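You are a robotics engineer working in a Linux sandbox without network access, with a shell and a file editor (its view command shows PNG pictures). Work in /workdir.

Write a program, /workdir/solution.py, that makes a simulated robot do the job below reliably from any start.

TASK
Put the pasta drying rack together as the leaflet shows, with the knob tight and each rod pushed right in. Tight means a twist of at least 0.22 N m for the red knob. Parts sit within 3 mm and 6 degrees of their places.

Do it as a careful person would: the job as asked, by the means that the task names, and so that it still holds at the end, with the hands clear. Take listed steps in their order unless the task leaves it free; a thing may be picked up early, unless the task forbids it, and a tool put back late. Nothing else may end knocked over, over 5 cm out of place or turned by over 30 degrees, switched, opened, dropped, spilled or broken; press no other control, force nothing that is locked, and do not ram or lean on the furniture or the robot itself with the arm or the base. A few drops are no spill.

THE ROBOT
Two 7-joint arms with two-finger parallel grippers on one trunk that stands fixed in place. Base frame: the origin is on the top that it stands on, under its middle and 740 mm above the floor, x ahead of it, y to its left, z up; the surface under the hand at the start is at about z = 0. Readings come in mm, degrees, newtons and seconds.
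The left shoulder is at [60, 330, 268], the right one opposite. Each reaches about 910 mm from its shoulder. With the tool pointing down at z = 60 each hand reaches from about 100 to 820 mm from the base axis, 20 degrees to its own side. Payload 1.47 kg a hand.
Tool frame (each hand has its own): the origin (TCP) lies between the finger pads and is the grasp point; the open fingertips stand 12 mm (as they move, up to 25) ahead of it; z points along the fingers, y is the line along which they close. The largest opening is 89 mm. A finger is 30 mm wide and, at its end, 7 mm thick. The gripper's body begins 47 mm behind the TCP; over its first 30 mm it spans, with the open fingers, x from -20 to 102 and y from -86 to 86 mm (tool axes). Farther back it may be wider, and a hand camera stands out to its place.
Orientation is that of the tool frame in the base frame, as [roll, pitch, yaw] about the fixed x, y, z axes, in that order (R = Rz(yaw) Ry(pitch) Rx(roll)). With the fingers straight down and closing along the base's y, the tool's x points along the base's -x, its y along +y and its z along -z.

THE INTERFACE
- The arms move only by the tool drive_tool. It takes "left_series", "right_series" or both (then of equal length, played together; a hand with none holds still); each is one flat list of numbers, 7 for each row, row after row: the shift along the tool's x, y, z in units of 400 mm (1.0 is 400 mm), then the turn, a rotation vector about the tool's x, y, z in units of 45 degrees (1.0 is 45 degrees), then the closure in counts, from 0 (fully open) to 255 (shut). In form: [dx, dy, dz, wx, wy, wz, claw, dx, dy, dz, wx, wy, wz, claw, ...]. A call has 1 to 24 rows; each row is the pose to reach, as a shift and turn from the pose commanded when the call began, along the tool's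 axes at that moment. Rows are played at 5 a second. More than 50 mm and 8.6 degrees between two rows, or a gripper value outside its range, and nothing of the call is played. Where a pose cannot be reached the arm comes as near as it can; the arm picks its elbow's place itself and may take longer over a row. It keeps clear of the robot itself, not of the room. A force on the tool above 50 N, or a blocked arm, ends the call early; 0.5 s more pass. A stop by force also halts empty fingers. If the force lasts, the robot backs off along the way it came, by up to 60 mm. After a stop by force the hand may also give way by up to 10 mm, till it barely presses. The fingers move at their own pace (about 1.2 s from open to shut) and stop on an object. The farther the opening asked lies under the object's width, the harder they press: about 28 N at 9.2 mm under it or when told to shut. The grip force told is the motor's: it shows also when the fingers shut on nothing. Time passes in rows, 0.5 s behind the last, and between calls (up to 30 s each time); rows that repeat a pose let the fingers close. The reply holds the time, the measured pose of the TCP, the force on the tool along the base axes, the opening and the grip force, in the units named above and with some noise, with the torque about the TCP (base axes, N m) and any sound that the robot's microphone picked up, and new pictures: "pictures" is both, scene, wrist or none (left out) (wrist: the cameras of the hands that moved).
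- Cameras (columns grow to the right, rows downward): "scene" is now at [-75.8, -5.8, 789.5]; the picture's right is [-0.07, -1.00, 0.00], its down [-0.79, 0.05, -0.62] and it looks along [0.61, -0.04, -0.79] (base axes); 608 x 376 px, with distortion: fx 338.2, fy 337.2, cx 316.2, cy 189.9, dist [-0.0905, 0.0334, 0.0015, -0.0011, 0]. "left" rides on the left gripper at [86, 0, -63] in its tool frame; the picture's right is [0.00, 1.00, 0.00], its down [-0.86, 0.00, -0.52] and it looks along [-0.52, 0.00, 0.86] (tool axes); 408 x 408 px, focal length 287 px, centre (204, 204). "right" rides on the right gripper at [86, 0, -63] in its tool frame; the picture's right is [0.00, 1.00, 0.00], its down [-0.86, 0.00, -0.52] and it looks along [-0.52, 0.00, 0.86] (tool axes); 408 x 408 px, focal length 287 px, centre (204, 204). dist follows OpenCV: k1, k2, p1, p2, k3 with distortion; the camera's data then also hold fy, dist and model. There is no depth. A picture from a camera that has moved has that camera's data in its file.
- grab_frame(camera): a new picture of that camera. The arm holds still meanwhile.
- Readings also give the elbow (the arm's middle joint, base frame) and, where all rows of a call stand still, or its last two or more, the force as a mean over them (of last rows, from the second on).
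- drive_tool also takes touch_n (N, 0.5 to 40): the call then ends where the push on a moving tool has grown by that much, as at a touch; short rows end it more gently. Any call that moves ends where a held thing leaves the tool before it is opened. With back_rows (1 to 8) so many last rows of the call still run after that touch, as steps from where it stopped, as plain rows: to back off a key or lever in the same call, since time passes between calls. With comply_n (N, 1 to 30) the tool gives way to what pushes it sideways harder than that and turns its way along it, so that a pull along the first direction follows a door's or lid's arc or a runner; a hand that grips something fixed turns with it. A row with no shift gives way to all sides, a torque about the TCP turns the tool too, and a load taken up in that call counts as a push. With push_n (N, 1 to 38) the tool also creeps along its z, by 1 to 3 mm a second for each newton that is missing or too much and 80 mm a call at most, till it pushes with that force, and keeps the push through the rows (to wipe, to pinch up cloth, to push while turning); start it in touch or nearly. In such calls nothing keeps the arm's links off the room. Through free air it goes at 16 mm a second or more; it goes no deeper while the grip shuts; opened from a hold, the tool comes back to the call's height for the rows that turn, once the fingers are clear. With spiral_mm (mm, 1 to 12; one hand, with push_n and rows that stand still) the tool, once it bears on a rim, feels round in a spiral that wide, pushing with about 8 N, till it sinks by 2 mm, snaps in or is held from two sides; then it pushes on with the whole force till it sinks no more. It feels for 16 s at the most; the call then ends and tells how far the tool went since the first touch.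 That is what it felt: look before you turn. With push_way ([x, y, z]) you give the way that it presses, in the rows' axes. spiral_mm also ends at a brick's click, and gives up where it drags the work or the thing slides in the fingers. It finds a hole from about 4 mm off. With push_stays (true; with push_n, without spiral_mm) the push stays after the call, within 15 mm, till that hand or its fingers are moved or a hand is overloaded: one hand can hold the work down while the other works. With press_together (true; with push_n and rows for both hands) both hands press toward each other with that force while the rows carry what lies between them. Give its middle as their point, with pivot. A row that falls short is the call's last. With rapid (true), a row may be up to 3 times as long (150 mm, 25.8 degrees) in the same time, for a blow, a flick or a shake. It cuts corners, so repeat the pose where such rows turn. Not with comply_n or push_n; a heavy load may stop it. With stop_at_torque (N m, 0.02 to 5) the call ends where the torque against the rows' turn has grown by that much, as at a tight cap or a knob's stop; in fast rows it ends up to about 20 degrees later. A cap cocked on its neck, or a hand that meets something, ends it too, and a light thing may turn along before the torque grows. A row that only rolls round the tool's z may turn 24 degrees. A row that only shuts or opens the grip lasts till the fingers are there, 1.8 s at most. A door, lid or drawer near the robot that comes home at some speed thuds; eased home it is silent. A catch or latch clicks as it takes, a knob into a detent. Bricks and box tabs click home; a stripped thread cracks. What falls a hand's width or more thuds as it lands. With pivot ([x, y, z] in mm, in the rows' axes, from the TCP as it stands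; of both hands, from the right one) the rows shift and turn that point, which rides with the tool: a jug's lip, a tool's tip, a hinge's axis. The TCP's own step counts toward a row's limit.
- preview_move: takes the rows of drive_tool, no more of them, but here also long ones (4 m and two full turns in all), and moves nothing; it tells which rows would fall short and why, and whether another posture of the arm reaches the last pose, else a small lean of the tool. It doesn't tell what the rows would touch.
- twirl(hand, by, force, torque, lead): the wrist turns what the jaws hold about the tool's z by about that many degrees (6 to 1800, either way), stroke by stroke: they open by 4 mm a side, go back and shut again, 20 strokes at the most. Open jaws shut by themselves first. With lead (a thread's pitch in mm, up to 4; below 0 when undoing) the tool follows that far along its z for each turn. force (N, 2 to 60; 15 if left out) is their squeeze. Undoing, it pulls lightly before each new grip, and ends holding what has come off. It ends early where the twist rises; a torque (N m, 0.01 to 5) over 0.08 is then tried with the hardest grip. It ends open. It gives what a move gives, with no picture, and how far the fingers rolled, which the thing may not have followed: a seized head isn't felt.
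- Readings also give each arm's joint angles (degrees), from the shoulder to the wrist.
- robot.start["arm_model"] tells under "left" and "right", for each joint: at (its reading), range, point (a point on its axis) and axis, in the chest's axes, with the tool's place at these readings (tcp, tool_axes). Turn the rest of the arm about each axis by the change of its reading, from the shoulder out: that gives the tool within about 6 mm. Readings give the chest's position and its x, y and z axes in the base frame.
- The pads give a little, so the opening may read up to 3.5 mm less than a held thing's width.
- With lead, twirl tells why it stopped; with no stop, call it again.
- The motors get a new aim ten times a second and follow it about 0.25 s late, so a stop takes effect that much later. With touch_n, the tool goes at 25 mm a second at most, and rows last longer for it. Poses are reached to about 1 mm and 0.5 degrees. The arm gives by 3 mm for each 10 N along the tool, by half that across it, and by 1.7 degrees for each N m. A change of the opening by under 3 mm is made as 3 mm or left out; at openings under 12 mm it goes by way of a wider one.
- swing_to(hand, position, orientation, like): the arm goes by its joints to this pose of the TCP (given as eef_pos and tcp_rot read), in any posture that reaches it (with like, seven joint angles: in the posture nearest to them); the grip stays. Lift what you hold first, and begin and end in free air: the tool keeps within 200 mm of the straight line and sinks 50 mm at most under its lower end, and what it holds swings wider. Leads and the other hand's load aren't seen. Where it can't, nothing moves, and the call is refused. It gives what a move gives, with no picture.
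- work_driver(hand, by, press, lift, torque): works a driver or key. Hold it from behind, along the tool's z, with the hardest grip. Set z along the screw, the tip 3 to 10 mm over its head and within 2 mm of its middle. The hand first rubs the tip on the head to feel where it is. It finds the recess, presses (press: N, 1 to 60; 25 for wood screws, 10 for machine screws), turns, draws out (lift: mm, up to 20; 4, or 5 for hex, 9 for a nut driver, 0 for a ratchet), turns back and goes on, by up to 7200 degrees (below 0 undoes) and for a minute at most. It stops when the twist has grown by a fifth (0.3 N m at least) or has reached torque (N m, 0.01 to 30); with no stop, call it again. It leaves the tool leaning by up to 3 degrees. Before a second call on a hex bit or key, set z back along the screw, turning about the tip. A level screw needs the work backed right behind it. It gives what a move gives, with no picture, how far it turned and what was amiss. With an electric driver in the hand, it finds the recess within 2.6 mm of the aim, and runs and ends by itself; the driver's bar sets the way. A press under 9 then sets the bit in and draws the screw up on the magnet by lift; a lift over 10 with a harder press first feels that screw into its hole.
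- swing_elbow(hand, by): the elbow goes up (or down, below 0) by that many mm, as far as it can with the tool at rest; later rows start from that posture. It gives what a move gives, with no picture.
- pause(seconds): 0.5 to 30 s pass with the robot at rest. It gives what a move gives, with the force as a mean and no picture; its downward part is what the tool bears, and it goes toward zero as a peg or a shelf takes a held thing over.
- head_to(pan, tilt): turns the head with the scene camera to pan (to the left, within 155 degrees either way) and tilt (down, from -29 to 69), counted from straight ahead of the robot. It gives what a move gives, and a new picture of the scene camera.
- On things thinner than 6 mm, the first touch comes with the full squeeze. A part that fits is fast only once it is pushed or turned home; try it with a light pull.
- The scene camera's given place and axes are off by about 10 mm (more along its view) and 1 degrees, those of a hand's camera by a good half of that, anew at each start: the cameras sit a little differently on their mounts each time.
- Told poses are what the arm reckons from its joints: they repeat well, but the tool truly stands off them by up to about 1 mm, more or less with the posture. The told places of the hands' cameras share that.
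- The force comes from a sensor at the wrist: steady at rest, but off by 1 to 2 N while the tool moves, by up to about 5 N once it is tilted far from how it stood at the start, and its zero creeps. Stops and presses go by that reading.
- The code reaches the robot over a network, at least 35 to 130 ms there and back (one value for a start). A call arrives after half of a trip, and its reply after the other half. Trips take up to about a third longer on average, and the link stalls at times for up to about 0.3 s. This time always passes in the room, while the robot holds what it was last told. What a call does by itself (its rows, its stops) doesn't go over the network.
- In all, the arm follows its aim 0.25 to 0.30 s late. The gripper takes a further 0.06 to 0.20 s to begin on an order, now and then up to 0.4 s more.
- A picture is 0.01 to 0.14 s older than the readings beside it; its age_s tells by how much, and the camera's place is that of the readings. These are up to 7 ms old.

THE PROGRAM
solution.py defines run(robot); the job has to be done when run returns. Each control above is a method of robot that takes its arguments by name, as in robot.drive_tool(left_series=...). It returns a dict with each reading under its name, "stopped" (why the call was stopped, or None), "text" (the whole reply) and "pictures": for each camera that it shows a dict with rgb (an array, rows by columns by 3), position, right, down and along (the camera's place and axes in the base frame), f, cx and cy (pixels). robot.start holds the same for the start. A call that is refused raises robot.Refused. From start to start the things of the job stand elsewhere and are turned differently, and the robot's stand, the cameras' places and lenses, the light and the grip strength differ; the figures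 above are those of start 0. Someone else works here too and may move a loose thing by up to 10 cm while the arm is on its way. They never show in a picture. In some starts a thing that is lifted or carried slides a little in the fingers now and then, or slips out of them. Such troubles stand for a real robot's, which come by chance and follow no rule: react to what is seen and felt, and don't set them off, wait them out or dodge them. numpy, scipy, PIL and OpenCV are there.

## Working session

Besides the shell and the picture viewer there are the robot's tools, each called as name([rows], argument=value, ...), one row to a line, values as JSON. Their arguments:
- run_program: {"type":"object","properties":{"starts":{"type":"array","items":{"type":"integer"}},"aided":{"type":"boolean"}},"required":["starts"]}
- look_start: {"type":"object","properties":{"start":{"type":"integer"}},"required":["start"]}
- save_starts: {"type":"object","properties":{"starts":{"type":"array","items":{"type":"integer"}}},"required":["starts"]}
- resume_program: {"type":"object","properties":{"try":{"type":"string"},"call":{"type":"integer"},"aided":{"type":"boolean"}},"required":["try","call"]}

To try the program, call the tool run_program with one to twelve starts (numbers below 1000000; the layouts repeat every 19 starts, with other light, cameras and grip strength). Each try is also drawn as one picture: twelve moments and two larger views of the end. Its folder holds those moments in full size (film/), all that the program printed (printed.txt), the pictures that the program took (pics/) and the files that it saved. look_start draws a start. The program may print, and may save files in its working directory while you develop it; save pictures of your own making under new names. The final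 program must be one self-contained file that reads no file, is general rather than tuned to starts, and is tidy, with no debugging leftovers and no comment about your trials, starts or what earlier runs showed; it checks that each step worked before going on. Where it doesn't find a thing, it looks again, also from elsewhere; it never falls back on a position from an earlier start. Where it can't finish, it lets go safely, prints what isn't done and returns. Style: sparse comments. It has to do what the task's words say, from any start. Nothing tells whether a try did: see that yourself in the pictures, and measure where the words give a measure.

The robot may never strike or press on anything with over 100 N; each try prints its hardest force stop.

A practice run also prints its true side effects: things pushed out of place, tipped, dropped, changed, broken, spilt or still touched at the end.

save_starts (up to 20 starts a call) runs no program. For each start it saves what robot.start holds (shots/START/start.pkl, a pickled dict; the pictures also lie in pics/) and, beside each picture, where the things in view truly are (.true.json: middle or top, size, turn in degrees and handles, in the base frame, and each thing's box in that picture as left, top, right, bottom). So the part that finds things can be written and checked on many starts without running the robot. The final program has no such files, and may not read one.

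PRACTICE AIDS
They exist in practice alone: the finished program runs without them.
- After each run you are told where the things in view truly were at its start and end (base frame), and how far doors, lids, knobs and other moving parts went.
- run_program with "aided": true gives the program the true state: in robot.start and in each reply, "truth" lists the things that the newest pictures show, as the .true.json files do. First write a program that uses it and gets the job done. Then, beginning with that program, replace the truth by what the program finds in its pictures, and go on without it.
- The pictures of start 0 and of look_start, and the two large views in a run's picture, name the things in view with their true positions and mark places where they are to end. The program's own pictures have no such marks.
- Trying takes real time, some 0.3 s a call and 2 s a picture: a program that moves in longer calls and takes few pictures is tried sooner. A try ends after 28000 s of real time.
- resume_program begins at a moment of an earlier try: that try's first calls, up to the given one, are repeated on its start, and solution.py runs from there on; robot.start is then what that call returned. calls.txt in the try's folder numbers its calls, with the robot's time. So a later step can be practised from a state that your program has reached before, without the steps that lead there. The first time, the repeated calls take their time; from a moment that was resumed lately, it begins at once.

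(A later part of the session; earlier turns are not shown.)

```bash
cd /workdir; cat src/i_handle.py
```

```text
# ---------------------------------------------------------------- taking and placing

HOVER = 65.0
IN_HAND, SLID = (1.5, 0.5, 1.5, 1.0, 2.5, 1.5), (5, 0.7, 5, 1.5, 9, 2)
RACK_DOUBT = (2.5, 2.5, 0.8, 0.3, 0.3, 2)
Way = namedtuple('Way', 'cost grasp track lying')


class Handler(Survey):
    """Takes parts, carries them and feels them into their places."""

    @property
    def rack(self):
        """The mounted parts but for the rods, each after its base."""
        return [part for part in self.parts.values() if part.seat is not None and part not in self.rods]

    def reach_costs(self, arm, part, grasps, seats, away):
        """For each grasp, the least cost of holding the part at one of the seats and away from it."""
        tools = [seat @ g.T for g in grasps for seat in seats]
        room = arm.room(gripper_balls(grasps[0].width + 8, grasps[0].width), [part], [])
        costs = np.full(len(grasps), np.inf)
        for cost, k, _ in arm.postures([[shift(*away) @ T, T] for T in tools], np.zeros(len(tools)), room, 1.0, 0)[::-1]:
            costs[k // len(seats)] = cost
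        return costs

    def ways_to_take(self, arm, part, seats, away):
        """The ways of taking the part so that it can be brought to a seat, best first."""
        ways = []
        for kind in dict.fromkeys((g.opening, g.width) for g in part.grasps):
            picks = [(g, part.T @ flip) for g in part.grasps for flip in part.flips]
            picks = [(g, T) for g, T in picks if (g.opening, g.width) == kind and (T @ g.T)[2, 2] < -0.3]
            if not picks or (ways and self.dither < 3):
                continue
            routes = [[T @ g.T @ shift(z=-HOVER), T @ g.T, shift(z=40) @ T @ g.T] for g, T in picks]
            options = arm.postures(routes, [g.cost for g, _ in picks], arm.room(gripper_balls(*kind), [part], []), 1.0, 0.5)
            numbers = list(dict.fromkeys(k for _, k, _ in options))[:40]
            if numbers:
                later = dict(zip(numbers, self.reach_costs(arm, part, [picks[k][0] for k in numbers], seats, away)))
                ways += [Way(cost + later[k], picks[k][0], track, picks[k][1]) for cost, k, track in options if later.get(k, np.inf) < np.inf]
        return sorted(ways, key=lambda way: way.cost)

    def take(self, choices, seats, away):
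        """Picks up a part by the best of the choices (arm, part), a fallen part first. Returns the arm."""
        for arm in self.arms.values():
            if arm.load:
                return arm
        plans = [(arm, part, self.ways_to_take(arm, part, seats, away)) for arm, part in choices]
        plans = [plan for plan in plans if plan[2]]
        if not plans:
            raise Failed(f'the {choices[0][1].name} cannot be reached')
        arm, part, ways = min(plans, key=lambda p: (p[1].origin is None, p[2][0].cost + p[0].distance(p[1]) / 100))
        arm.make_room(ways)
        arm.open_to(ways[0].grasp.opening)
        way = arm.follow(ways)
        grasp, part.T = way.grasp, way.lying
        if grasp.opening != ways[0].grasp.opening:
            arm.open_to(grasp.opening)
        score = locate([self.look(arm.hand)], part, (1.5, 1.5, 0.6, 1, 1, 2), self.bodies, tries=600)
        note(f'take {part.name}: {arm.hand} cost {way.cost:.1f} w{grasp.width} tilt {180 - lean(arm.T):.0f} seen {score:.2f}', gap(part.T, way.lying))  #DEV
        if score < self.enough:
            raise self.lose(part)
        goal = part.T @ grasp.T
        arm.drive(goal @ shift(z=-45))
        blocked = arm.drive(goal, 5, touch_n=5) and apart(arm.T, goal)[0] > 2.5
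        if blocked or not self.still_there(arm, part):
            note('touched on the way', blocked, gap(arm.T, goal))  #DEV
            arm.drive(goal @ shift(z=-HOVER))
            raise self.lose(part)
        if grasp.grazing:
            arm.slide(-5 * EZ, 1, touch_n=3)
            note(' grazed', bool(self.state['stopped']), gap(arm.T, goal), arm.force)  #DEV
            if arm.force[2] > 10:
                arm.slide(2.5 * EZ)
        arm.open_to(0)
        part.origin, part.T, part.hand, part.held_width = part.T, inv(arm.T) @ part.T, arm.hand, grasp.width
        arm.check_hold()
        arm.slide(40 * EZ, 10)
        if self.see_load(arm, [self.look(arm.hand)]) < self.enough - 0.05:
            arm.slide(-40 * EZ, 5, touch_n=4)
            arm.let_go()
            raise self.lose(part)
        if self.rack:
            self.carry_in(arm)
        return arm

    def carry_in(self, arm):
        """Carries the load to the rack's side before it is raised, which keeps it from the table's edge."""
        part, axes = arm.load, self.leaflet.T[:3, :3]
        x, y, _ = (apply(part.at(self.tools), part.shape.middle) - self.rack[0].T[:3, 3]) @ axes
        arm.slide_clear([axes @ (-max(x, 0), np.sign(y) * (130 + part.shape.radius) - y, rise) for rise in (15, 40, 70)])
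        note(' carried to', arm.T[:3, 3])  #DEV

    def still_there(self, arm, part):
        """Whether the part lies between the open fingers as planned."""
        planned = part.T
        score = locate([self.look(arm.hand)], part, (1.2, 1.2, 0.6, 1, 1, 1.5), self.bodies, tries=400)
        note(f' between the fingers {score:.2f}', gap(part.T, planned))  #DEV
        return score > self.enough - 0.05 and apart(part.T, planned)[0] < 5

    def see_load(self, arm, views):
        """Finds the held part in the fingers, where it may have slid. Returns the share of its edges found."""
        part, before, found = arm.load, arm.load.T, []
        for doubt, tries, toll in ((IN_HAND, 1000, 0), (SLID, 5000, 0.05)):
            part.T = before
            found.append((locate(views, part, doubt, self.bodies, tries=tries) - toll, part.T))
        score, part.T = max(found, key=lambda f: f[0])
        note(f' width {arm.width} in hand {found[0][0]:.2f} {found[1][0]:.2f}', gap(part.T, before))  #DEV
        return score

    def bring(self, arm, seats, heights):
        """Carries the part to above the seat that suits the arm best. Returns that seat's number and the postures."""
        routes = [[shift(z=z) @ seat @ inv(arm.load.T) for z in heights] for seat in seats]
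        room = arm.room(gripper_balls(arm.width + 8, arm.width), other=[])
        options = arm.postures(routes, np.zeros(len(routes)), room, -1.0)
        arm.make_room(options)
        return arm.follow(options)[1:]

    def put_down(self, arm, places):
        part = arm.load
        place = places[self.bring(arm, places, (45, 3))[0]]
        self.see_load(arm, [self.look(arm.hand)])
        if not arm.drive(shift(z=12) @ place @ inv(part.T), 6, touch_n=5):
            arm.slide(-18 * EZ, 2, touch_n=3)
        note(' put down', gap(part.at(self.tools), place))  #DEV
        arm.let_go()

    def blurs(self, arm, poses, track, spot, axis, also=()):
        """For each pose of this arm: how unsure the offset of the other hand's load from the axis would be left.

        The pictures from that pose, from the poses in `also` and from the other hand count."""
        holder, across = arm.other, np.eye(3) - np.outer(axis, axis)
        groups = [holder.load], [b for b in self.rack if np.linalg.norm(apply(b.T, b.shape.middle) - spot) < b.shape.radius + 50]
        tools = {**self.tools, holder.hand: holder.chain.tcp(track[1])[0]}

        def sharpness(hand, T):
            sight = Sight(HAND_LENS, T @ HAND_CAMERA, hand, {**tools, hand: T}, *self.screens(hand, {**tools, hand: T}, False))
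            return np.array([sum(sight.sharpness(b, self.bodies, spot) for b in group) for group in groups])

        known = sharpness(holder.hand, tools[holder.hand]) + sum(sharpness(arm.hand, T) for T in also) + 0.2 * np.eye(3)
        return [np.trace(across @ np.linalg.inv(known + sharpness(arm.hand, T)).sum(0)) for T in poses]

    def watch(self, arm, spot, track, axis=EZ, also=()):
        """Brings this arm's camera to where it best shows the other's load at the spot. Returns the blur left."""
        slants = [(tilt, roll) for tilt in (12, 30, 50, 70) for roll in (0, 180)] + [(85, 0)]
        ways = [(distance, azimuth, *slant) for distance in (180, 250) for azimuth in range(0, 360, 20) for slant in slants]
        poses = [gaze(spot, *way) for way in ways]
        arm.open_to(OPEN)
        options = arm.postures([[T] for T in poses], np.zeros(len(ways)), arm.room(other=track), 10, 0.3)[:300]
        numbers = list({option[1] for option in options})
        blur = dict(zip(numbers, self.blurs(arm, [poses[k] for k in numbers], track, spot, axis, also)))
        k = arm.follow(sorted(options, key=lambda option: option[0] + 4 * np.log(blur[option[1]])))[1]
        note(f' watch {ways[k]} blur {np.sqrt(blur[k]):.2f}')  #DEV
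        return np.sqrt(blur[k])

    def both(self, arm):
        return [self.look(arm.hand), self.look(arm.other.hand)]

    def measure(self, views, extra=None):
        """Fits the rack, and any extra bodies (body: doubt), to the views. Returns the supports.

        The fit starts once from the told cameras and once from where each view by itself shows the rack."""
        foot, rack, results = self.rack[0], {part: part.play for part in self.rack}, []
        doubts, slacks = {**rack, **(extra or {})}, [(0.25, 0.08)] + [(1.0, 0.15)] * (len(views) - 1)
        before = {b: b.T for b in doubts}  #DEV
        places, level = {part: part.place for part in rack}, {foot: upright(*foot.T[:3, 3], heading(foot.T[:3, 0]))}
        moves = [foot.T @ inv(hunt([view], foot, RACK_DOUBT, self.bodies, 1500, 1, self.rack[1:])[0]) for view in views]
        for cameras in ([view.camera for view in views], [move @ view.camera for move, view in zip(moves, views)]):
            for part, place in places.items():
                part.place = place
            shares, visible = np.array(list(fit(views, rack, self.bodies, slacks, (4, 3), level, starts=cameras).values())).T
            results.append((shares @ visible / max(visible.sum(), 1), cameras, {part: part.place for part in rack}))
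        score, cameras, places = max(results, key=lambda result: result[0])
        for part, place in places.items():
            part.place = place
        found = fit(views, doubts, self.bodies, slacks, (4, 3, 2), level, starts=cameras)
        note(f'   {"/".join(f"{r[0]:.2f}" for r in results)}/{visible.sum():.0f}:', ' '.join(f'{b.name[:4]} {found[b].share:.2f}' for b in doubts), *[gap(b.T, before[b]) for b in (self.rack[-1], *(extra or ()))][:3])  #DEV
        if score <= 0.42:
            raise Failed('the rack is not where it was')
        return found

    def line_up(self, arm, goal, earlier=()):
        """Brings the held part to the pose that `goal` gives for the rack as last seen, looking again after each move."""
        part, score = arm.load, 0
        for _ in range(5):
            views = [*self.both(arm), *earlier]
            if support(views, part, self.bodies).share < max(score - 0.15, 0.3) or not score:
                if self.see_load(arm, views) < self.enough - 0.12:
                    self.put_down(arm, [part.origin])
                    raise self.lose(part)
            score = self.measure(views, {part: IN_HAND})[part].share
            if apart(goal(), part.at(self.tools))[0] < 1.8:
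                break
            arm.drive(goal() @ inv(part.T), 10)

    def feel_in(self, arm, mouth, point, depth, fit_within, push, dabs):
        """Dabs the held part round the pose where it begins to engage, along its z, till it sinks in by the depth."""
        goal, out, steady = mouth @ inv(arm.load.T), mouth[:3, 2], arm.other.T
        point = apply(arm.load.T, point)
        places = np.mgrid[-3:3.1:0.2, -3:3.1:0.2].reshape(2, -1).T @ mouth[:3, :2].T
        belief = 1 / (1 + (places ** 2).sum(1) / 1.5) ** 2
        near = np.exp(-((places[:, None] - places) ** 2).sum(2) / 0.4)
        scale = fit_within / 0.6
        for _ in range(dabs):
            arm.settle(shift(*(scale * places[(near @ belief).argmax()] + 3 * out)) @ goal, out, point, fit_within / 2)
            aim = apply(arm.T, point) - apply(goal, point)
            if not arm.slide(-(3 + depth) * out, 1.4, touch_n=push):
                return True
            reached = (apply(arm.T, point) - apply(goal, point)) @ out
            note(f'  dab at {reached:.1f}', np.cross(out, np.cross(aim, out)), arm.force, gap(arm.other.T, steady)[:3])  #DEV
            if reached < -1.2 - depth / 4:
                return True
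            belief *= 1 - 0.9 * np.exp(-(np.cross(places - aim / scale, out) ** 2).sum(1) ** 2 / 0.2)
            arm.slide(max(4 - reached, 4) * out)
            if apart(arm.other.T, steady)[0] > 1:
                arm.other.drive(steady)
        arm.slide(15 * out, 10)
        return False

    def team_up(self, arm, options, holds, costs, skip, sweeps=(0,)):
        """The arm goes to its best option that leaves the other a hold on the rack while its wrist rolls by the sweeps.

        Returns the option's number and postures, and the other arm's options."""
        aide, post, plans = arm.other, self.parts['post'], []
        routes = [[post.T @ g.T @ shift(z=-HOVER), post.T @ g.T] for g in holds]
        tool = gripper_balls(holds[0].opening, holds[0].width)
        for cost, k, track in options:
            if len(plans) < 8 and sum(plan[1] == k for plan in plans) < 2:
                taken = [q + sweep * np.eye(7)[6] for q in track for sweep in sweeps]
                helps = aide.postures(routes, costs, aide.room(tool, skip, taken), 5, 0.3)
                if helps:
                    plans.append((cost + helps[0][0], k, track, helps))
        plans.sort(key=lambda plan: plan[0])
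        arm.make_room(plans)
        return arm.follow(plans)[1:]

    def take_hold(self, arm, options, holds, earlier):
        """Grips the rack by one of the holds. The earlier view helps to find it."""
        post = self.parts['post']
        arm.open_to(holds[0].opening)
        hold = holds[arm.follow(options)[1]]
        note(' team', arm.other.T[:3, 2], 'aide', arm.T[:3, 2], f'{heading(arm.T[:3, 0]):.0f}')  #DEV
        self.measure([self.look(arm.hand), earlier])
        stopped = arm.drive(post.T @ hold.T, 5, touch_n=4)
        if not stopped:
            arm.settle(post.T @ hold.T, -arm.T[:3, 2], within=0.5)
            arm.open_to(0)
        note(' hold', stopped, arm.width, arm.force)  #DEV
        if stopped or abs(arm.width - hold.width) > 4:
            arm.let_go()
            raise Failed('the rack could not be held')

    # -------- after a mishap

    def view_rack(self):
        free = [arm for arm in self.arms.values() if not arm.load]
        spot, views = apply(self.rack[0].T, (0, 0, 150 if len(self.rack) > 2 else 20)), []
        for arm, aside in zip(free * 2, (50, 50 if len(free) > 1 else 125)):
            views += self.look_at(arm, spot, 320, around(self.ahead - arm.chain.side * aside), (55, 40, 70))
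        return views

    def find_rack(self):
        """Looks at the rack from two sides, and searches for it if it has moved. Returns the views."""
        foot, old, views = self.rack[0], self.rack[0].T, self.view_rack()
        try:
            self.measure(views)
        except Failed:
            foot.T = old
            self.find_again(foot)
            foot.T = min((foot.T @ spin for spin in spins(4)), key=lambda T: apart(T, old)[1])
            views = self.view_rack()
            self.measure(views)
        return views

    def find_part(self, part, views):
        """Looks for a lost part in or over the seat that it was meant for, and on the table."""
        last, best = part.T, (0.45, None)
        if part.aim and np.linalg.norm((last - part.aim[0].T @ part.aim[1])[:3, 3]) < part.aim[2] + 70:
            base, seat, run = part.aim
            for z in np.arange(0, run + 4, 8):
                part.T = base.T @ seat @ shift(z=z)
                score = locate(views, part, (2, 2, 3, 3, 3, 3 if part in self.rods else 25), self.bodies, [(1, 0.15)] * len(views), 2000)
                best = max(best, (score, part.T), key=lambda b: b[0])
            note(f'{part.name} on the rack {best[0]:.2f}', *([] if best[1] is None else [gap(best[1], base.T @ seat)]))  #DEV
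        if best[0] < 0.68:
            try:
                part.T = last
                return self.find_again(part)
            except Failed:
                if best[1] is None:
                    raise
        part.T = best[1]
        self.add(part)

    def recover(self):
        for arm in self.arms.values():
            if not arm.load and arm.claw == 255:
                arm.let_go()
        views = self.find_rack() if self.rack else []
        for part in self.parts.values():
            if part not in self.bodies:
                self.find_part(part, views)
```

```bash
cd /workdir; cat src/j_build.py src/z_run.py
```

```text
# ---------------------------------------------------------------- the leaflet's steps

# Heights over the seat: where the part is clear of the rack, where its hole or tenon engages, where it is let go
# and up to where it counts as on. The play is how far it may sit off its seat.
Fit = namedtuple('Fit', 'part base seat clear entry drop proud play')
LOOSE, CLAMPED = (0.35, 0.35, 0.3, 0.2, 0.2, 2.5), (0.15, 0.15, 0.15, 0.05, 0.05, 0.5)
STACK = [
    Fit('arched foot', 'notched foot', turn(EZ, 90), 12, 12, 0, 2.5, (0.5, 0.5, 0.2, 0.1, 0.1, 1)),
    Fit('post', 'arched foot', shift(z=1), 23, 23, 0, 2.5, (0.4, 0.4, 0.3, 0.4, 0.4, 1.5)),
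    Fit('pale hub', 'post', shift(z=160), 107.5, 91.3, 12, 2.5, LOOSE),
    Fit('collar', 'post', shift(z=198), 69.5, 53.3, 2, 2.5, LOOSE),
    Fit('dark hub', 'post', shift(z=214), 53.5, 37.3, 0, 2.5, LOOSE),
    Fit('washer', 'post', shift(z=252), 15.5, 15.5, 3.5, 2.5, LOOSE),
    Fit('knob', 'post', shift(z=254.5), 13, 13, 5, 9.5, (0.3, 0.3, 4, 0.5, 0.5, 3))]
# Where the rods belong, opposite ones in turn.
BORES = [(hub, turn(EZ, first + 90 * k) @ shift(HUB_R - BORE_DEPTH + ROD_HALF, 0, BORE_Z) @ turn(EY, 90))
         for hub, first in FIRST_BORE.items() for k in (0, 2, 1, 3)]
# A rod has play in its bore: it droops, and may stand askew or proud.
PIVOT = shift(z=-65)
DROOP = PIVOT @ turn(EY, 2.1) @ inv(PIVOT)
NEAR_BORE, IN_BORE = (1.5, 1.5, 3, 2.5, 1, 0.01), (0.4, 0.3, 3, 1.0, 0.5, 0.01)
TWIST, PROUD, ASKEW = 0.3, 2.0, 0.7


def off_seat(rod):
    """How far a rod's middle stands from its seat: down, sideways and out."""
    return (inv(rod.seat) @ rod.place)[:3, 3]


class Builder(Handler):
    """Puts the rack together."""

    def __init__(self, robot):
        super().__init__(robot)
        self.done, self.filled = set(), {}

    def either_arm(self, part):
        return [(arm, part) for arm in self.arms.values()]

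    def choose_site(self):
        """Where on the table the crossed feet have most room, near the middle of both arms' reach."""
        foot = self.parts['notched foot']
        things = [b for b in self.bodies if b is not foot and b not in self.trays]
        points = np.concatenate([apply(b.T, b.shape.skin) for b in things])
        tree = cKDTree(points[points[:, 2] < 60, :2])
        rim = np.array([(x, y, 0) for x in np.linspace(-110, 110, 9) for y in (-22, 0, 22)])
        rim = np.r_[rim, apply(turn(EZ, 90), rim)]
        centres = apply(self.leaflet.T, [(x, y, 0) for x in range(160, 280, 6) for y in range(-240, 240, 3)]) * [1, 1, 0]
        best = []
        for yaw in range(0, 90, 3):
            points = centres[:, None] + apply(turn(EZ, yaw), rim)
            free = tree.query(points[..., :2], distance_upper_bound=60)[0] - 15
            for tray in self.trays:
                free = np.minimum(free, (np.abs(apply(inv(tray.T), points)[..., :2]) - TRAY_HALF).max(-1))
            cost = 8 * np.exp(-free.min(1) / 6) + np.linalg.norm(centres - (475, 30, 0), axis=1) / 60
            best.append((cost.min(), upright(*centres[cost.argmin()], yaw)))
        note('site', min(best, key=lambda b: b[0])[1][:2, 3], heading(min(best, key=lambda b: b[0])[1][:3, 0]), min(b[0] for b in best))  #DEV
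        return min(best, key=lambda b: b[0])[1]

    def set_foot(self):
        foot, site = self.parts['notched foot'], self.choose_site()
        places = [site @ spin for spin in spins(4)]
        arm = self.take(self.either_arm(foot), places, 45 * EZ)
        self.put_down(arm, places)
        foot.T = upright(*foot.T[:2, 3], 0, heading(foot.T[:3, 0]))
        score = locate([self.look(arm.hand)], foot, (2, 2, 0.5, 0.05, 0.05, 2), self.bodies, tries=600)
        note(f' foot {score:.2f}', foot.T[:3, 3])  #DEV
        if score < 0.5:
            raise self.lose(foot)
        foot.seat, foot.play = np.eye(4), (1.5, 1.5, 0.3, 0.05, 0.05, 1)

    def sits(self, step):
        part = self.parts[step.part]
        off = inv(self.parts[step.base].T @ step.seat) @ part.T
        return not part.hand and np.hypot(*off[:2, 3]) < 2.5 and abs(off[2, 3]) < step.proud and lean(off) < 4

    def lower_on(self, step):
        """Sets a part on its base from above."""
        part, base = self.parts[step.part], self.parts[step.base]
        seats = [step.seat @ twin for twin in part.twins]
        arm = self.take(self.either_arm(part), [shift(z=step.drop) @ base.T @ s for s in seats], (step.clear + 40 - step.drop) * EZ)
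        k, track = self.bring(arm, [base.T @ s for s in seats], (step.clear + 40, step.clear + 6, step.drop))

        def lifted(height):
            return shift(z=height) @ base.T @ seats[k] @ turn(EZ, twist)

        def height():
            return (part.at(self.tools) - lifted(0))[2, 3]

        def sinks():
            for _ in range(3):
                arm.slide((step.drop - 1.5 - height()) * EZ, 2.5, touch_n=4)
                note(' down', bool(self.state['stopped']), gap(part.at(self.tools), lifted(0)), arm.force)  #DEV
                if height() < step.drop + 5.5:
                    return True
            if height() < step.entry - 20:
                return True
            arm.slide((step.clear + 6 - height()) * EZ, 5)
            return False

        mouth, aide, earlier = apply(base.T @ step.seat, (0, 0, step.entry + 5)), arm.other, []
        blur = self.watch(aide, mouth, track)
        for twist in (0, 2.5, -2.5):
            if twist or blur > 0.35:
                earlier = [self.look(aide.hand)]
                self.watch(aide, mouth, track, also=[aide.T])
            self.line_up(arm, lambda: lifted(step.clear + 6), earlier)
            if self.feel_in(arm, lifted(step.entry), (0, 0, 0), min(6, step.entry - step.drop - 4.5), 0.6, 3, 6) and sinks():
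                break
        else:
            raise Failed(f'the {part.name} does not go on')
        arm.let_go()
        if step.part != 'knob':
            part.T = lifted(0)
        if self.measure(self.both(arm), {part: (1, 1, 3, 2, 2, 3)})[part].share < 0.36:
            raise self.lose(part)

    def fit_part(self, number):
        step = STACK[number]
        part, base = self.parts[step.part], self.parts[step.base]
        part.aim = base, step.seat, step.clear
        if not self.sits(step):
            self.lower_on(step)
        note(' off', gap(inv(base.T @ step.seat) @ part.T, np.eye(4)))  #DEV
        if not self.sits(step):
            raise self.lose(part)
        part.mount(base, min((step.seat @ twin for twin in part.twins), key=lambda s: apart(base.T @ s, part.T)[1]))
        part.play = step.play

    def tighten(self):
        """One hand holds the pale hub while the other screws the knob down."""
        knob, post = self.parts['knob'], self.parts['post']
        arm = min(self.arms.values(), key=lambda a: a.distance(knob) + 100 * (a.hand == 'left'))

        def tools():
            return [post.T @ shift(z=knob.place[2, 3]) @ pinch((0, 0, 20), yaw, 0, 9, 34, 46).T for yaw in range(0, 360, 20)]

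        arm.open_to(56)
        options = arm.postures([[T @ shift(z=-HOVER), T] for T in tools()], np.zeros(18), arm.room(skip=self.rack, other=[]), 5, 0.3)
        options.sort(key=lambda option: option[0] + abs(option[2][0][6]) / 40)
        k, _, helps = self.team_up(arm, options, SIDE_HOLDS, [g.cost for g in SIDE_HOLDS], [self.parts['pale hub']], range(0, 360, 30))
        self.take_hold(arm.other, helps, SIDE_HOLDS, self.look(arm.hand))
        self.measure(self.both(arm))
        if arm.drive(tools()[k], 5, touch_n=4):
            arm.let_go()
            raise Failed('the knob could not be gripped')
        arm.settle(tools()[k], EZ)
        arm.open_to(46)
        for _ in range(8):
            stopped = self.call('twirl', hand=arm.hand, by=900, force=15, torque=TWIST, lead=1.0)['stopped'] or ''
            note(' twirl', stopped, self.state.get('fingers rolled'), f'{(arm.T - tools()[k])[2, 3]:.1f}', arm.width, arm.force)  #DEV
            if 'rose to the torque' in stopped:
                break
        arm.let_go()
        views, knob.place = self.both(arm), knob.seat
        locate(views, knob, knob.play, self.bodies)
        self.measure(views)
        note(' knob', gap(knob.place, knob.seat))  #DEV
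        arm.other.let_go(-HOVER * arm.other.T[:3, 2])
        if 'rose to the torque' not in stopped or (knob.place - knob.seat)[2, 3] > 3:
            raise Failed('the knob does not get tight')
        knob.play = LOOSE

    def fix_stack(self):
        """Measures how the hubs ended up turned. The tight knob now keeps all that is on the post in place."""
        views = self.find_rack()
        for name in FIRST_BORE:
            locate(views, self.parts[name], (0.3, 0.3, 0.3, 0.2, 0.2, 4), self.bodies, [(0.5, 0.1)] * len(views), 300)
            note(f' {name}', gap(self.parts[name].place, self.parts[name].seat))  #DEV
        self.measure(views)
        for part in self.rack[2:]:
            part.seat = part.place
        for part in self.rack[3:]:
            part.play = CLAMPED

    def rod_choices(self):
        """The arm that is nearer to the rods leaves the other those it can reach. Either may take one that has fallen."""
        loose = [rod for rod in self.rods if rod.seat is None]
        far = max(self.arms.values(), key=lambda a: a.distance(loose[0]))
        loose.sort(key=far.distance)
        fallen = [choice for rod in loose if rod.origin is not None for choice in self.either_arm(rod)]
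        return list(dict.fromkeys([(far, loose[0]), (far.other, loose[-1]), *fallen]))

    def insert(self, hub, bore):
        """One hand holds the rack by its top while the other slides a rod into the bore."""
        post, seats, out = self.parts['post'], [bore @ spin for spin in spins(12)], (hub.T @ bore)[:3, 2]
        arm = self.take(self.rod_choices(), [hub.T @ s for s in seats], 55 * out)
        rod, aide, mouth = arm.load, arm.other, apply(hub.T @ bore, (0, 0, -50))
        rod.aim = hub, bore @ DROOP, BORE_DEPTH - 6
        tools = [hub.T @ s @ inv(rod.T) for s in seats]
        routes = [[shift(*55 * out) @ T, shift(*28 * out) @ T, T, T @ shift(z=-50)] for T in tools]
        options = arm.postures(routes, [1.5 * (1 + T[2, 2]) for T in tools], arm.room(gripper_balls(24, 10), other=[]), 5, 0.3)
        if not options:
            self.put_down(arm, [rod.origin])
            raise self.lose(rod)
        costs = [g.cost for g in TOP_HOLDS] + 2 * np.log(self.blurs(aide, [post.T @ g.T for g in TOP_HOLDS], options[0][2], mouth, out))
        k, track, helps = self.team_up(arm, options, TOP_HOLDS, costs, [*self.rack, *self.filled.values(), rod])
        self.watch(aide, mouth, track, out, [post.T @ TOP_HOLDS[helps[0][1]].T])
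        views = self.both(arm)
        self.see_load(arm, views)
        self.measure(views, {rod: IN_HAND})
        self.take_hold(aide, helps, TOP_HOLDS, views[1])

        def drawn(length):
            return hub.T @ seats[k] @ shift(z=length)

        def proud():
            return (inv(drawn(0)) @ rod.at(self.tools))[2, 3]

        def sinks():
            for push in (4, 8, 12):
                stopped = arm.slide(-(max(proud(), 0) + 9) * out, 1.4, touch_n=push)
                felt = proud()  #DEV
                self.measure(self.both(arm), {rod: IN_HAND})
                note(f' in {bool(stopped)} felt {felt:.1f}', apply(inv(drawn(0)) @ rod.at(self.tools), (0, 0, -ROD_HALF)) + ROD_HALF * EZ, arm.force)  #DEV
                if stopped and proud() < 2:
                    return True
            if proud() < BORE_DEPTH / 3:
                return True
            arm.slide((BORE_DEPTH + 10 - proud()) * out, 5)
            return False

        for _ in range(3):
            self.line_up(arm, lambda: drawn(BORE_DEPTH + 7), views[1:])
            if self.feel_in(arm, drawn(BORE_DEPTH), (0, 0, -ROD_HALF), 12, 1.3, 6, 3) and sinks():
                break
        else:
            raise Failed('a rod does not go in')
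        place = bore @ DROOP @ shift(z=max(proud(), 0))
        arm.drive(hub.T @ bore @ DROOP @ inv(hub.T @ bore) @ arm.T, 1.5, touch_n=3)
        note(' drooped', bool(self.state['stopped']), arm.force)  #DEV
        arm.let_go()
        rod.T = hub.T @ place
        score = locate(self.both(arm), rod, (2, 2, 1.5, 1, 1, 1.5), self.bodies, [(1, 0.15)] * 2, 600)
        note(f' rod {score:.2f}')  #DEV
        aide.let_go()
        if score < 0.4:
            raise self.lose(rod)
        return rod

    def fit_rod(self, number):
        hub, bore = self.parts[BORES[number][0]], BORES[number][1]
        tips = {rod: apply(inv(hub.T @ bore) @ rod.T, (0, 0, -ROD_HALF)) + ROD_HALF * EZ for rod in self.rods if not rod.hand}
        rod = next((r for r, tip in tips.items() if np.hypot(*tip[:2]) < 4 and abs(tip[2]) < BORE_DEPTH - 4), None) or self.insert(hub, bore)
        rod.mount(hub, bore @ DROOP, PIVOT)
        note(' sits', gap(inv(bore) @ rod.place, np.eye(4)))  #DEV
        self.filled[number] = rod

    def pressing(self, rod):
        """The way out along a rod, the slant of the push, and tool poses with the edge of the shut fingers at its end.

        Pushed straight, a drooping rod wedges; so the push also carries its end towards the bore's axis."""
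        bore, end = rod.base.T @ rod.seat @ inv(DROOP), apply(rod.T, ROD_HALF * EZ)
        out = unit(bore[:3, 2] * [1, 1, 0])
        slant = out + np.cross(out, np.cross(end - bore[:3, 3], out)) / 12
        poses = [shift(*end) @ turn(out, roll) @ grip(15 * out, heading(out) + side, 0, 14, 0, 0).T
                 for side in (0, 180) for roll in (0, 25, -25)]
        return out, slant, poses

    def press_home(self, pair):
        """Both hands push two opposite rods to the bottom of their bores at once."""
        arms, ends, outs, ways = list(self.arms.values()), {}, {}, {}

        def options(arm, rod, other):
            out, slant, poses = self.pressing(rod)
            routes = [[shift(*(20 * out + 45 * EZ)) @ T, shift(*8 * slant) @ T, shift(*-10 * slant) @ T] for T in poses]
            return arm.postures(routes, [0, 1, 1] * 2, arm.room(gripper_balls(0), [rod], other), 5, 0.3)

        def cost(rods):
            return sum(min((option[0] for option in options(arm, rod, [])), default=99) for arm, rod in zip(arms, rods))

        for arm, rod, other in zip(arms, min(pair, pair[::-1], key=cost), ([], None)):
            outs[arm], slant, poses = self.pressing(rod)
            ways[arm] = -(18 + off_seat(rod)[2]) * slant
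            arm.open_to(0)
            choices = options(arm, rod, other)
            if other is not None:
                arm.make_room(choices)
            ends[arm] = shift(*8 * slant) @ poses[arm.follow(choices)[1]]
        if any(arm.drive(ends[arm], 5, touch_n=4) for arm in arms):
            raise Failed('the way to the end of a rod is blocked')
        stopped = self.slide_both(ways, 1.4, touch_n=6)
        span = sum(apply(arm.T, (0, 0, finger_tip(0) - 14)) @ outs[arm] for arm in arms)
        note(f' pressed {bool(stopped)} span {span:.1f}', [a.force for a in arms])  #DEV
        pressed(self, pair, outs)  #DEV
        self.slide_both({arm: 20 * out for arm, out in outs.items()}, 4)
        self.slide_both({arm: 45 * EZ for arm in arms}, 15)
        for arm in arms:
            arm.open_to(OPEN)
        if not stopped or span > 2 * (HUB_R - BORE_DEPTH + 2 * ROD_HALF + 15) + 5:
            raise Failed('two rods do not go right in')

    def straighten(self, rod, views):
        """Closes two fingers round the rod's end, just short of a grip, which swings it into the middle of its play."""
        def tools():
            return [rod.base.T @ rod.seat @ g.T for g in FORKS]

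        routes, fork = [[T @ shift(z=-45), T] for T in tools()], FORKS[0]
        plans = [(arm, arm.postures(routes, [g.cost for g in FORKS], arm.room(gripper_balls(fork.opening), [rod], []), 5, 0.3))
                 for arm in self.arms.values()]
        arm, options = min(plans, key=lambda plan: plan[1][0][0] if plan[1] else np.inf)
        arm.make_room(options)
        arm.open_to(fork.opening)
        k = arm.follow(options)[1]
        self.measure([self.look(arm.hand), *views], dict.fromkeys(self.rods, IN_BORE))
        note(f' straighten {rod.name} {arm.hand} {k}', off_seat(rod))  #DEV
        if not arm.drive(tools()[k], 5, touch_n=3):
            arm.settle(tools()[k], -arm.T[:3, 2])
            arm.open_to(fork.width)
        note('  fork', self.state['stopped'], arm.width, arm.force)  #DEV
        arm.let_go()

    def see_rods(self):
        """Measures the rack and its rods. One that is gone from its bore has to be put in again. Returns the views from above."""
        views, spot = self.find_rack(), apply(self.rack[0].T, (0, 0, 200))
        for arm in self.arms.values():
            views += self.look_at(arm, spot, 290, around(self.ahead - arm.chain.side * 80), (12, 22, 32))
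        self.measure(views)
        for number, rod in self.filled.items():
            if locate(views, rod, NEAR_BORE, self.bodies, [(0.5, 0.1)] * len(views), 1000) < 0.4:
                rod.place, rod.base, rod.seat = rod.T, None, None
                self.done.remove((self.fit_rod, number))
                del self.filled[number]
                raise self.lose(rod)
        self.measure(views, dict.fromkeys(self.rods, IN_BORE))
        note(' final proud', np.array([off_seat(rod)[2] for rod in self.filled.values()]), 'askew', np.array([off_seat(rod)[1] for rod in self.filled.values()]))  #DEV
        true_rods(self, views)  #DEV
        return views[-2:]

    def inspect(self):
        views = self.see_rods()
        for k in range(0, len(BORES), 2):
            pair = self.filled[k], self.filled[k + 1]
            if max(off_seat(rod)[2] for rod in pair) > PROUD:
                self.press_home(pair)
                views = self.see_rods()
        askew = [rod for rod in self.rods if abs(off_seat(rod)[1]) > ASKEW]
        for rod in askew:
            with suppress(Failed):
                self.straighten(rod, views)
        if askew:
            self.see_rods()
        if max(off_seat(rod)[2] for rod in self.rods) > PROUD + 0.7:
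            raise Failed('a rod is not right in')

    def pending(self):
        """The steps that are not done, in the leaflet's order: name, and method with arguments."""
        steps = [('finding the parts', (self.survey,)), ('placing the notched foot', (self.set_foot,))]
        steps += [(f'fitting the {step.part}', (self.fit_part, k)) for k, step in enumerate(STACK)]
        steps += [('tightening the knob', (self.tighten,)), ('finding the bores', (self.fix_stack,))]
        steps += [(f'putting in rod {k + 1}', (self.fit_rod, k)) for k in range(len(BORES))]
        steps.append(('making sure that all rods are right in', (self.inspect,)))
        return [step for step in steps if step[1] not in self.done]

    def build(self):
        """Does the steps in turn. After a mishap it looks round and tries again, a little differently."""
        mishaps, troubled = Counter(), False
        while self.pending():
            name, step = self.pending()[0]
            self.dither = 1.5 * mishaps[name]
            begin(self, name)  #DEV
            try:
                if (self.survey,) in self.done and (troubled or not set(self.parts.values()) <= set(self.bodies)):
                    self.recover()
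                troubled = False
                step[0](*step[1:])
                self.done.add(step)
            except (Failed, self.robot.Refused):
                mishap_note(self)  #DEV
                mishaps[name] += 1
                troubled = True
                if mishaps[name] > 6:
                    raise

    def clear_away(self):
        """Sets down what is still held and takes both hands away from the rack."""
        troubles, self.dither = (Failed, self.robot.Refused), 0.0
        for arm in self.arms.values():
            with suppress(*troubles):
                if not arm.load and arm.claw == 255:
                    arm.let_go()
        for arm in self.arms.values():
            with suppress(*troubles):
                if arm.load:
                    self.put_down(arm, [arm.load.origin])
            with suppress(*troubles):
                if arm.load:
                    arm.slide(-arm.T[2, 3] * EZ, 5, touch_n=3)
                    arm.let_go()
            with suppress(*troubles):
                arm.park()
def run(robot):
    job = Builder(robot)
    job = dev_job(job)  #DEV
    try:
        job.build()
        print('The rack is together, with the knob tight and all eight rods pushed in.')
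    except (Failed, robot.Refused) as reason:
        print(f'Stopped, because {reason}. Not done: {", ".join(name for name, _ in job.pending())}.')
    finally:
        job.clear_away()
```

```bash
cd /workdir/dev; cat dry.py | head -120; cat build.py
```

```text
"""kinematic dry run with stubbed vision: dry.py layouts..."""
from lib import *
import lib, inspect as _i, traceback
VERB = os.environ.get("V"); lib._pk = pickle
class Dry:
    class Refused(Exception): pass
    def __init__(s, job): s.job = job; s.n = 0; s.swing = 0
    def setq(s, arm, q):
        T = arm.chain.tcp(q)[0]; st = s.job.state
        st[f'{arm.hand}_joint angles'] = list(q); st[f'{arm.hand}_eef_pos'] = T[:3, 3]; st[f'{arm.hand}_tcp_rot'] = Rotation.from_matrix(T[:3, :3]).as_euler('xyz', degrees=True)
    def swing_to(s, hand, position, orientation, like):
        s.n += 1; arm = s.job.arms[hand]; s.swing += np.abs(arm.q - like).max(); s.setq(arm, np.array(like)); return {'stopped': None}
    def drive_tool(s, touch_n=None, **k):
        s.n += 1; fr = {f.function: f.frame.f_locals for f in _i.stack(0)}; stopped = None
        for hand, arm in s.job.arms.items():
            if f'{hand}_series' not in k: continue
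            rows = np.reshape(k[f'{hand}_series'], (-1, 7)); T0, q = arm.T, arm.q
            assert len(rows) <= 24
            d = np.diff(np.r_[np.zeros((1, 7)), rows], axis=0); assert np.linalg.norm(d[:, :3], axis=1).max() * 400 <= 50 and np.linalg.norm(d[:, 3:6], axis=1).max() * 45 <= 8.6
            if touch_n and 'slide_both' in fr: rows = rows[:int(len(rows) * 0.55)]; stopped = 'touch'
            elif touch_n == 4 and 'insert' in fr and 'sinks' in fr: rows = rows[:int(len(rows) * 0.55)]; stopped = 'touch'
            elif touch_n == 3 and 'put_down' in fr: rows = rows[:int(len(rows) * 0.67)]; stopped = 'touch'
            for r in rows:
                q, ok = arm.chain.solve(T0 @ nudge(np.eye(4), np.r_[r[:3] * 400, r[3:6] * 45]), q); q = q[0]
                if not ok[0]: print('   short in', list(fr)[3:8]); break
            s.setq(arm, q); w = OPEN * (1 - rows[-1, 6] / 255)
            if rows[-1, 6] == 255:
                w = fr['take']['grasp'].width if 'take' in fr and 'goal' in fr['take'] else fr['take_hold']['hold'].width if 'hold' in fr.get('take_hold', {}) else 0 if 'press_home' in fr else arm.width
            s.job.state[f'{hand}_width'] = w
        return {'stopped': stopped}
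    def twirl(s, **k): return {'stopped': 'rose to the torque'}
lib.locate = lambda *a, **k: 0.8
lib.fit = lambda views, doubts, *a, **k: {b: Support(0.8, 50) for b in doubts}
lib.support = lambda *a: Support(0.8, 50)
import types
Cell.look = lambda self, hand: types.SimpleNamespace(camera=np.eye(4))
lib.hunt = lambda views, body, *a, **k: [body.T]
KEEP = ('take', ' watch', 'site', ' carried') if not os.environ.get('ALL') else ('',)
lib.note = lambda *a: print('  ', *a) if VERB and a[0].startswith(KEEP) else None
def begin(job, name):
    if VERB: print('==', name, job.robot.n, f'{time.process_time():.0f}')
    job.now = name
    if not job.dither:
        lib._calls[0] = job.robot.n; os.makedirs(f'/tmp/dry/start{job.layout}', exist_ok=True); os.chdir(f'/tmp/dry/start{job.layout}'); lib.checkpoint(job, f'{len(job.done):02d}')
def mishap_note(job):
    e = sys.exc_info()[1]; print('   MISHAP', job.now, repr(e), ' < '.join(f.name for f in traceback.extract_tb(e.__traceback__)[::-1]), flush=True)
lib.begin, lib.mishap_note = begin, mishap_note
lib.pressed = lib.true_rods = lambda *a: None
Builder.find_again = lambda self, part: self.add(part)
def dry(i, step=1):
    job = job_from(f'/workdir/dev/cache/start{i}/cp_01.pkl' if step == 1 else f'/tmp/dry/start{i}/cp_{step:02d}.pkl'); job.robot = Dry(job); job.layout = i
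    for a in job.arms.values(): job.robot.setq(a, a.q)
    return job
if __name__ == '__main__':
  for arg in sys.argv[1:]:
    job = dry(*map(int, arg.split(':'))); i = job.layout; t0 = time.process_time()
    try: job.build()
    except Failed as e: print('   FAILED', e)
    job.clear_away()
    print(i, 'left', len(job.pending()), 'calls', job.robot.n, 'swing', int(job.robot.swing), f'cpu {time.process_time() - t0:.0f} rss {__import__("resource").getrusage(0).ru_maxrss >> 10}', 'site', job.rack[0].T[:2, 3], f'{heading(job.rack[0].T[:3, 0]):.0f}', flush=True)
"""build.py main.py [checkpoint.pkl] -> solution.py ; build.py final"""
import sys, glob, base64, zlib, pickle
src = '\n\n'.join(open(f).read().rstrip('\n') + '\n' for f in sorted(glob.glob('/workdir/src/[a-z]_*.py')))
if sys.argv[1] == 'final':
    out = ''.join(l for l in src.splitlines(True) if not l.rstrip().endswith('#DEV'))
else:
    out = src + open('/workdir/dev/rec.py').read()
    if len(sys.argv) > 2:
        raw = open(sys.argv[2], 'rb').read(); print('resume at call', pickle.loads(raw)['calls'])
        out += f"CP = _pk.loads(_zl.decompress(_b64.b64decode({base64.b64encode(zlib.compress(raw))!r})))\n"
    else: out += 'CP = None\n'
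    import os
    out += f"DROP = {os.environ.get('DROP', 0)}\nLAST = {os.environ.get('LAST', 99)}\n" + (open(sys.argv[1]).read() if sys.argv[1] != 'dev' else '')
compile(out, 'solution.py', 'exec')
open('/workdir/solution.py', 'w').write(out)
```

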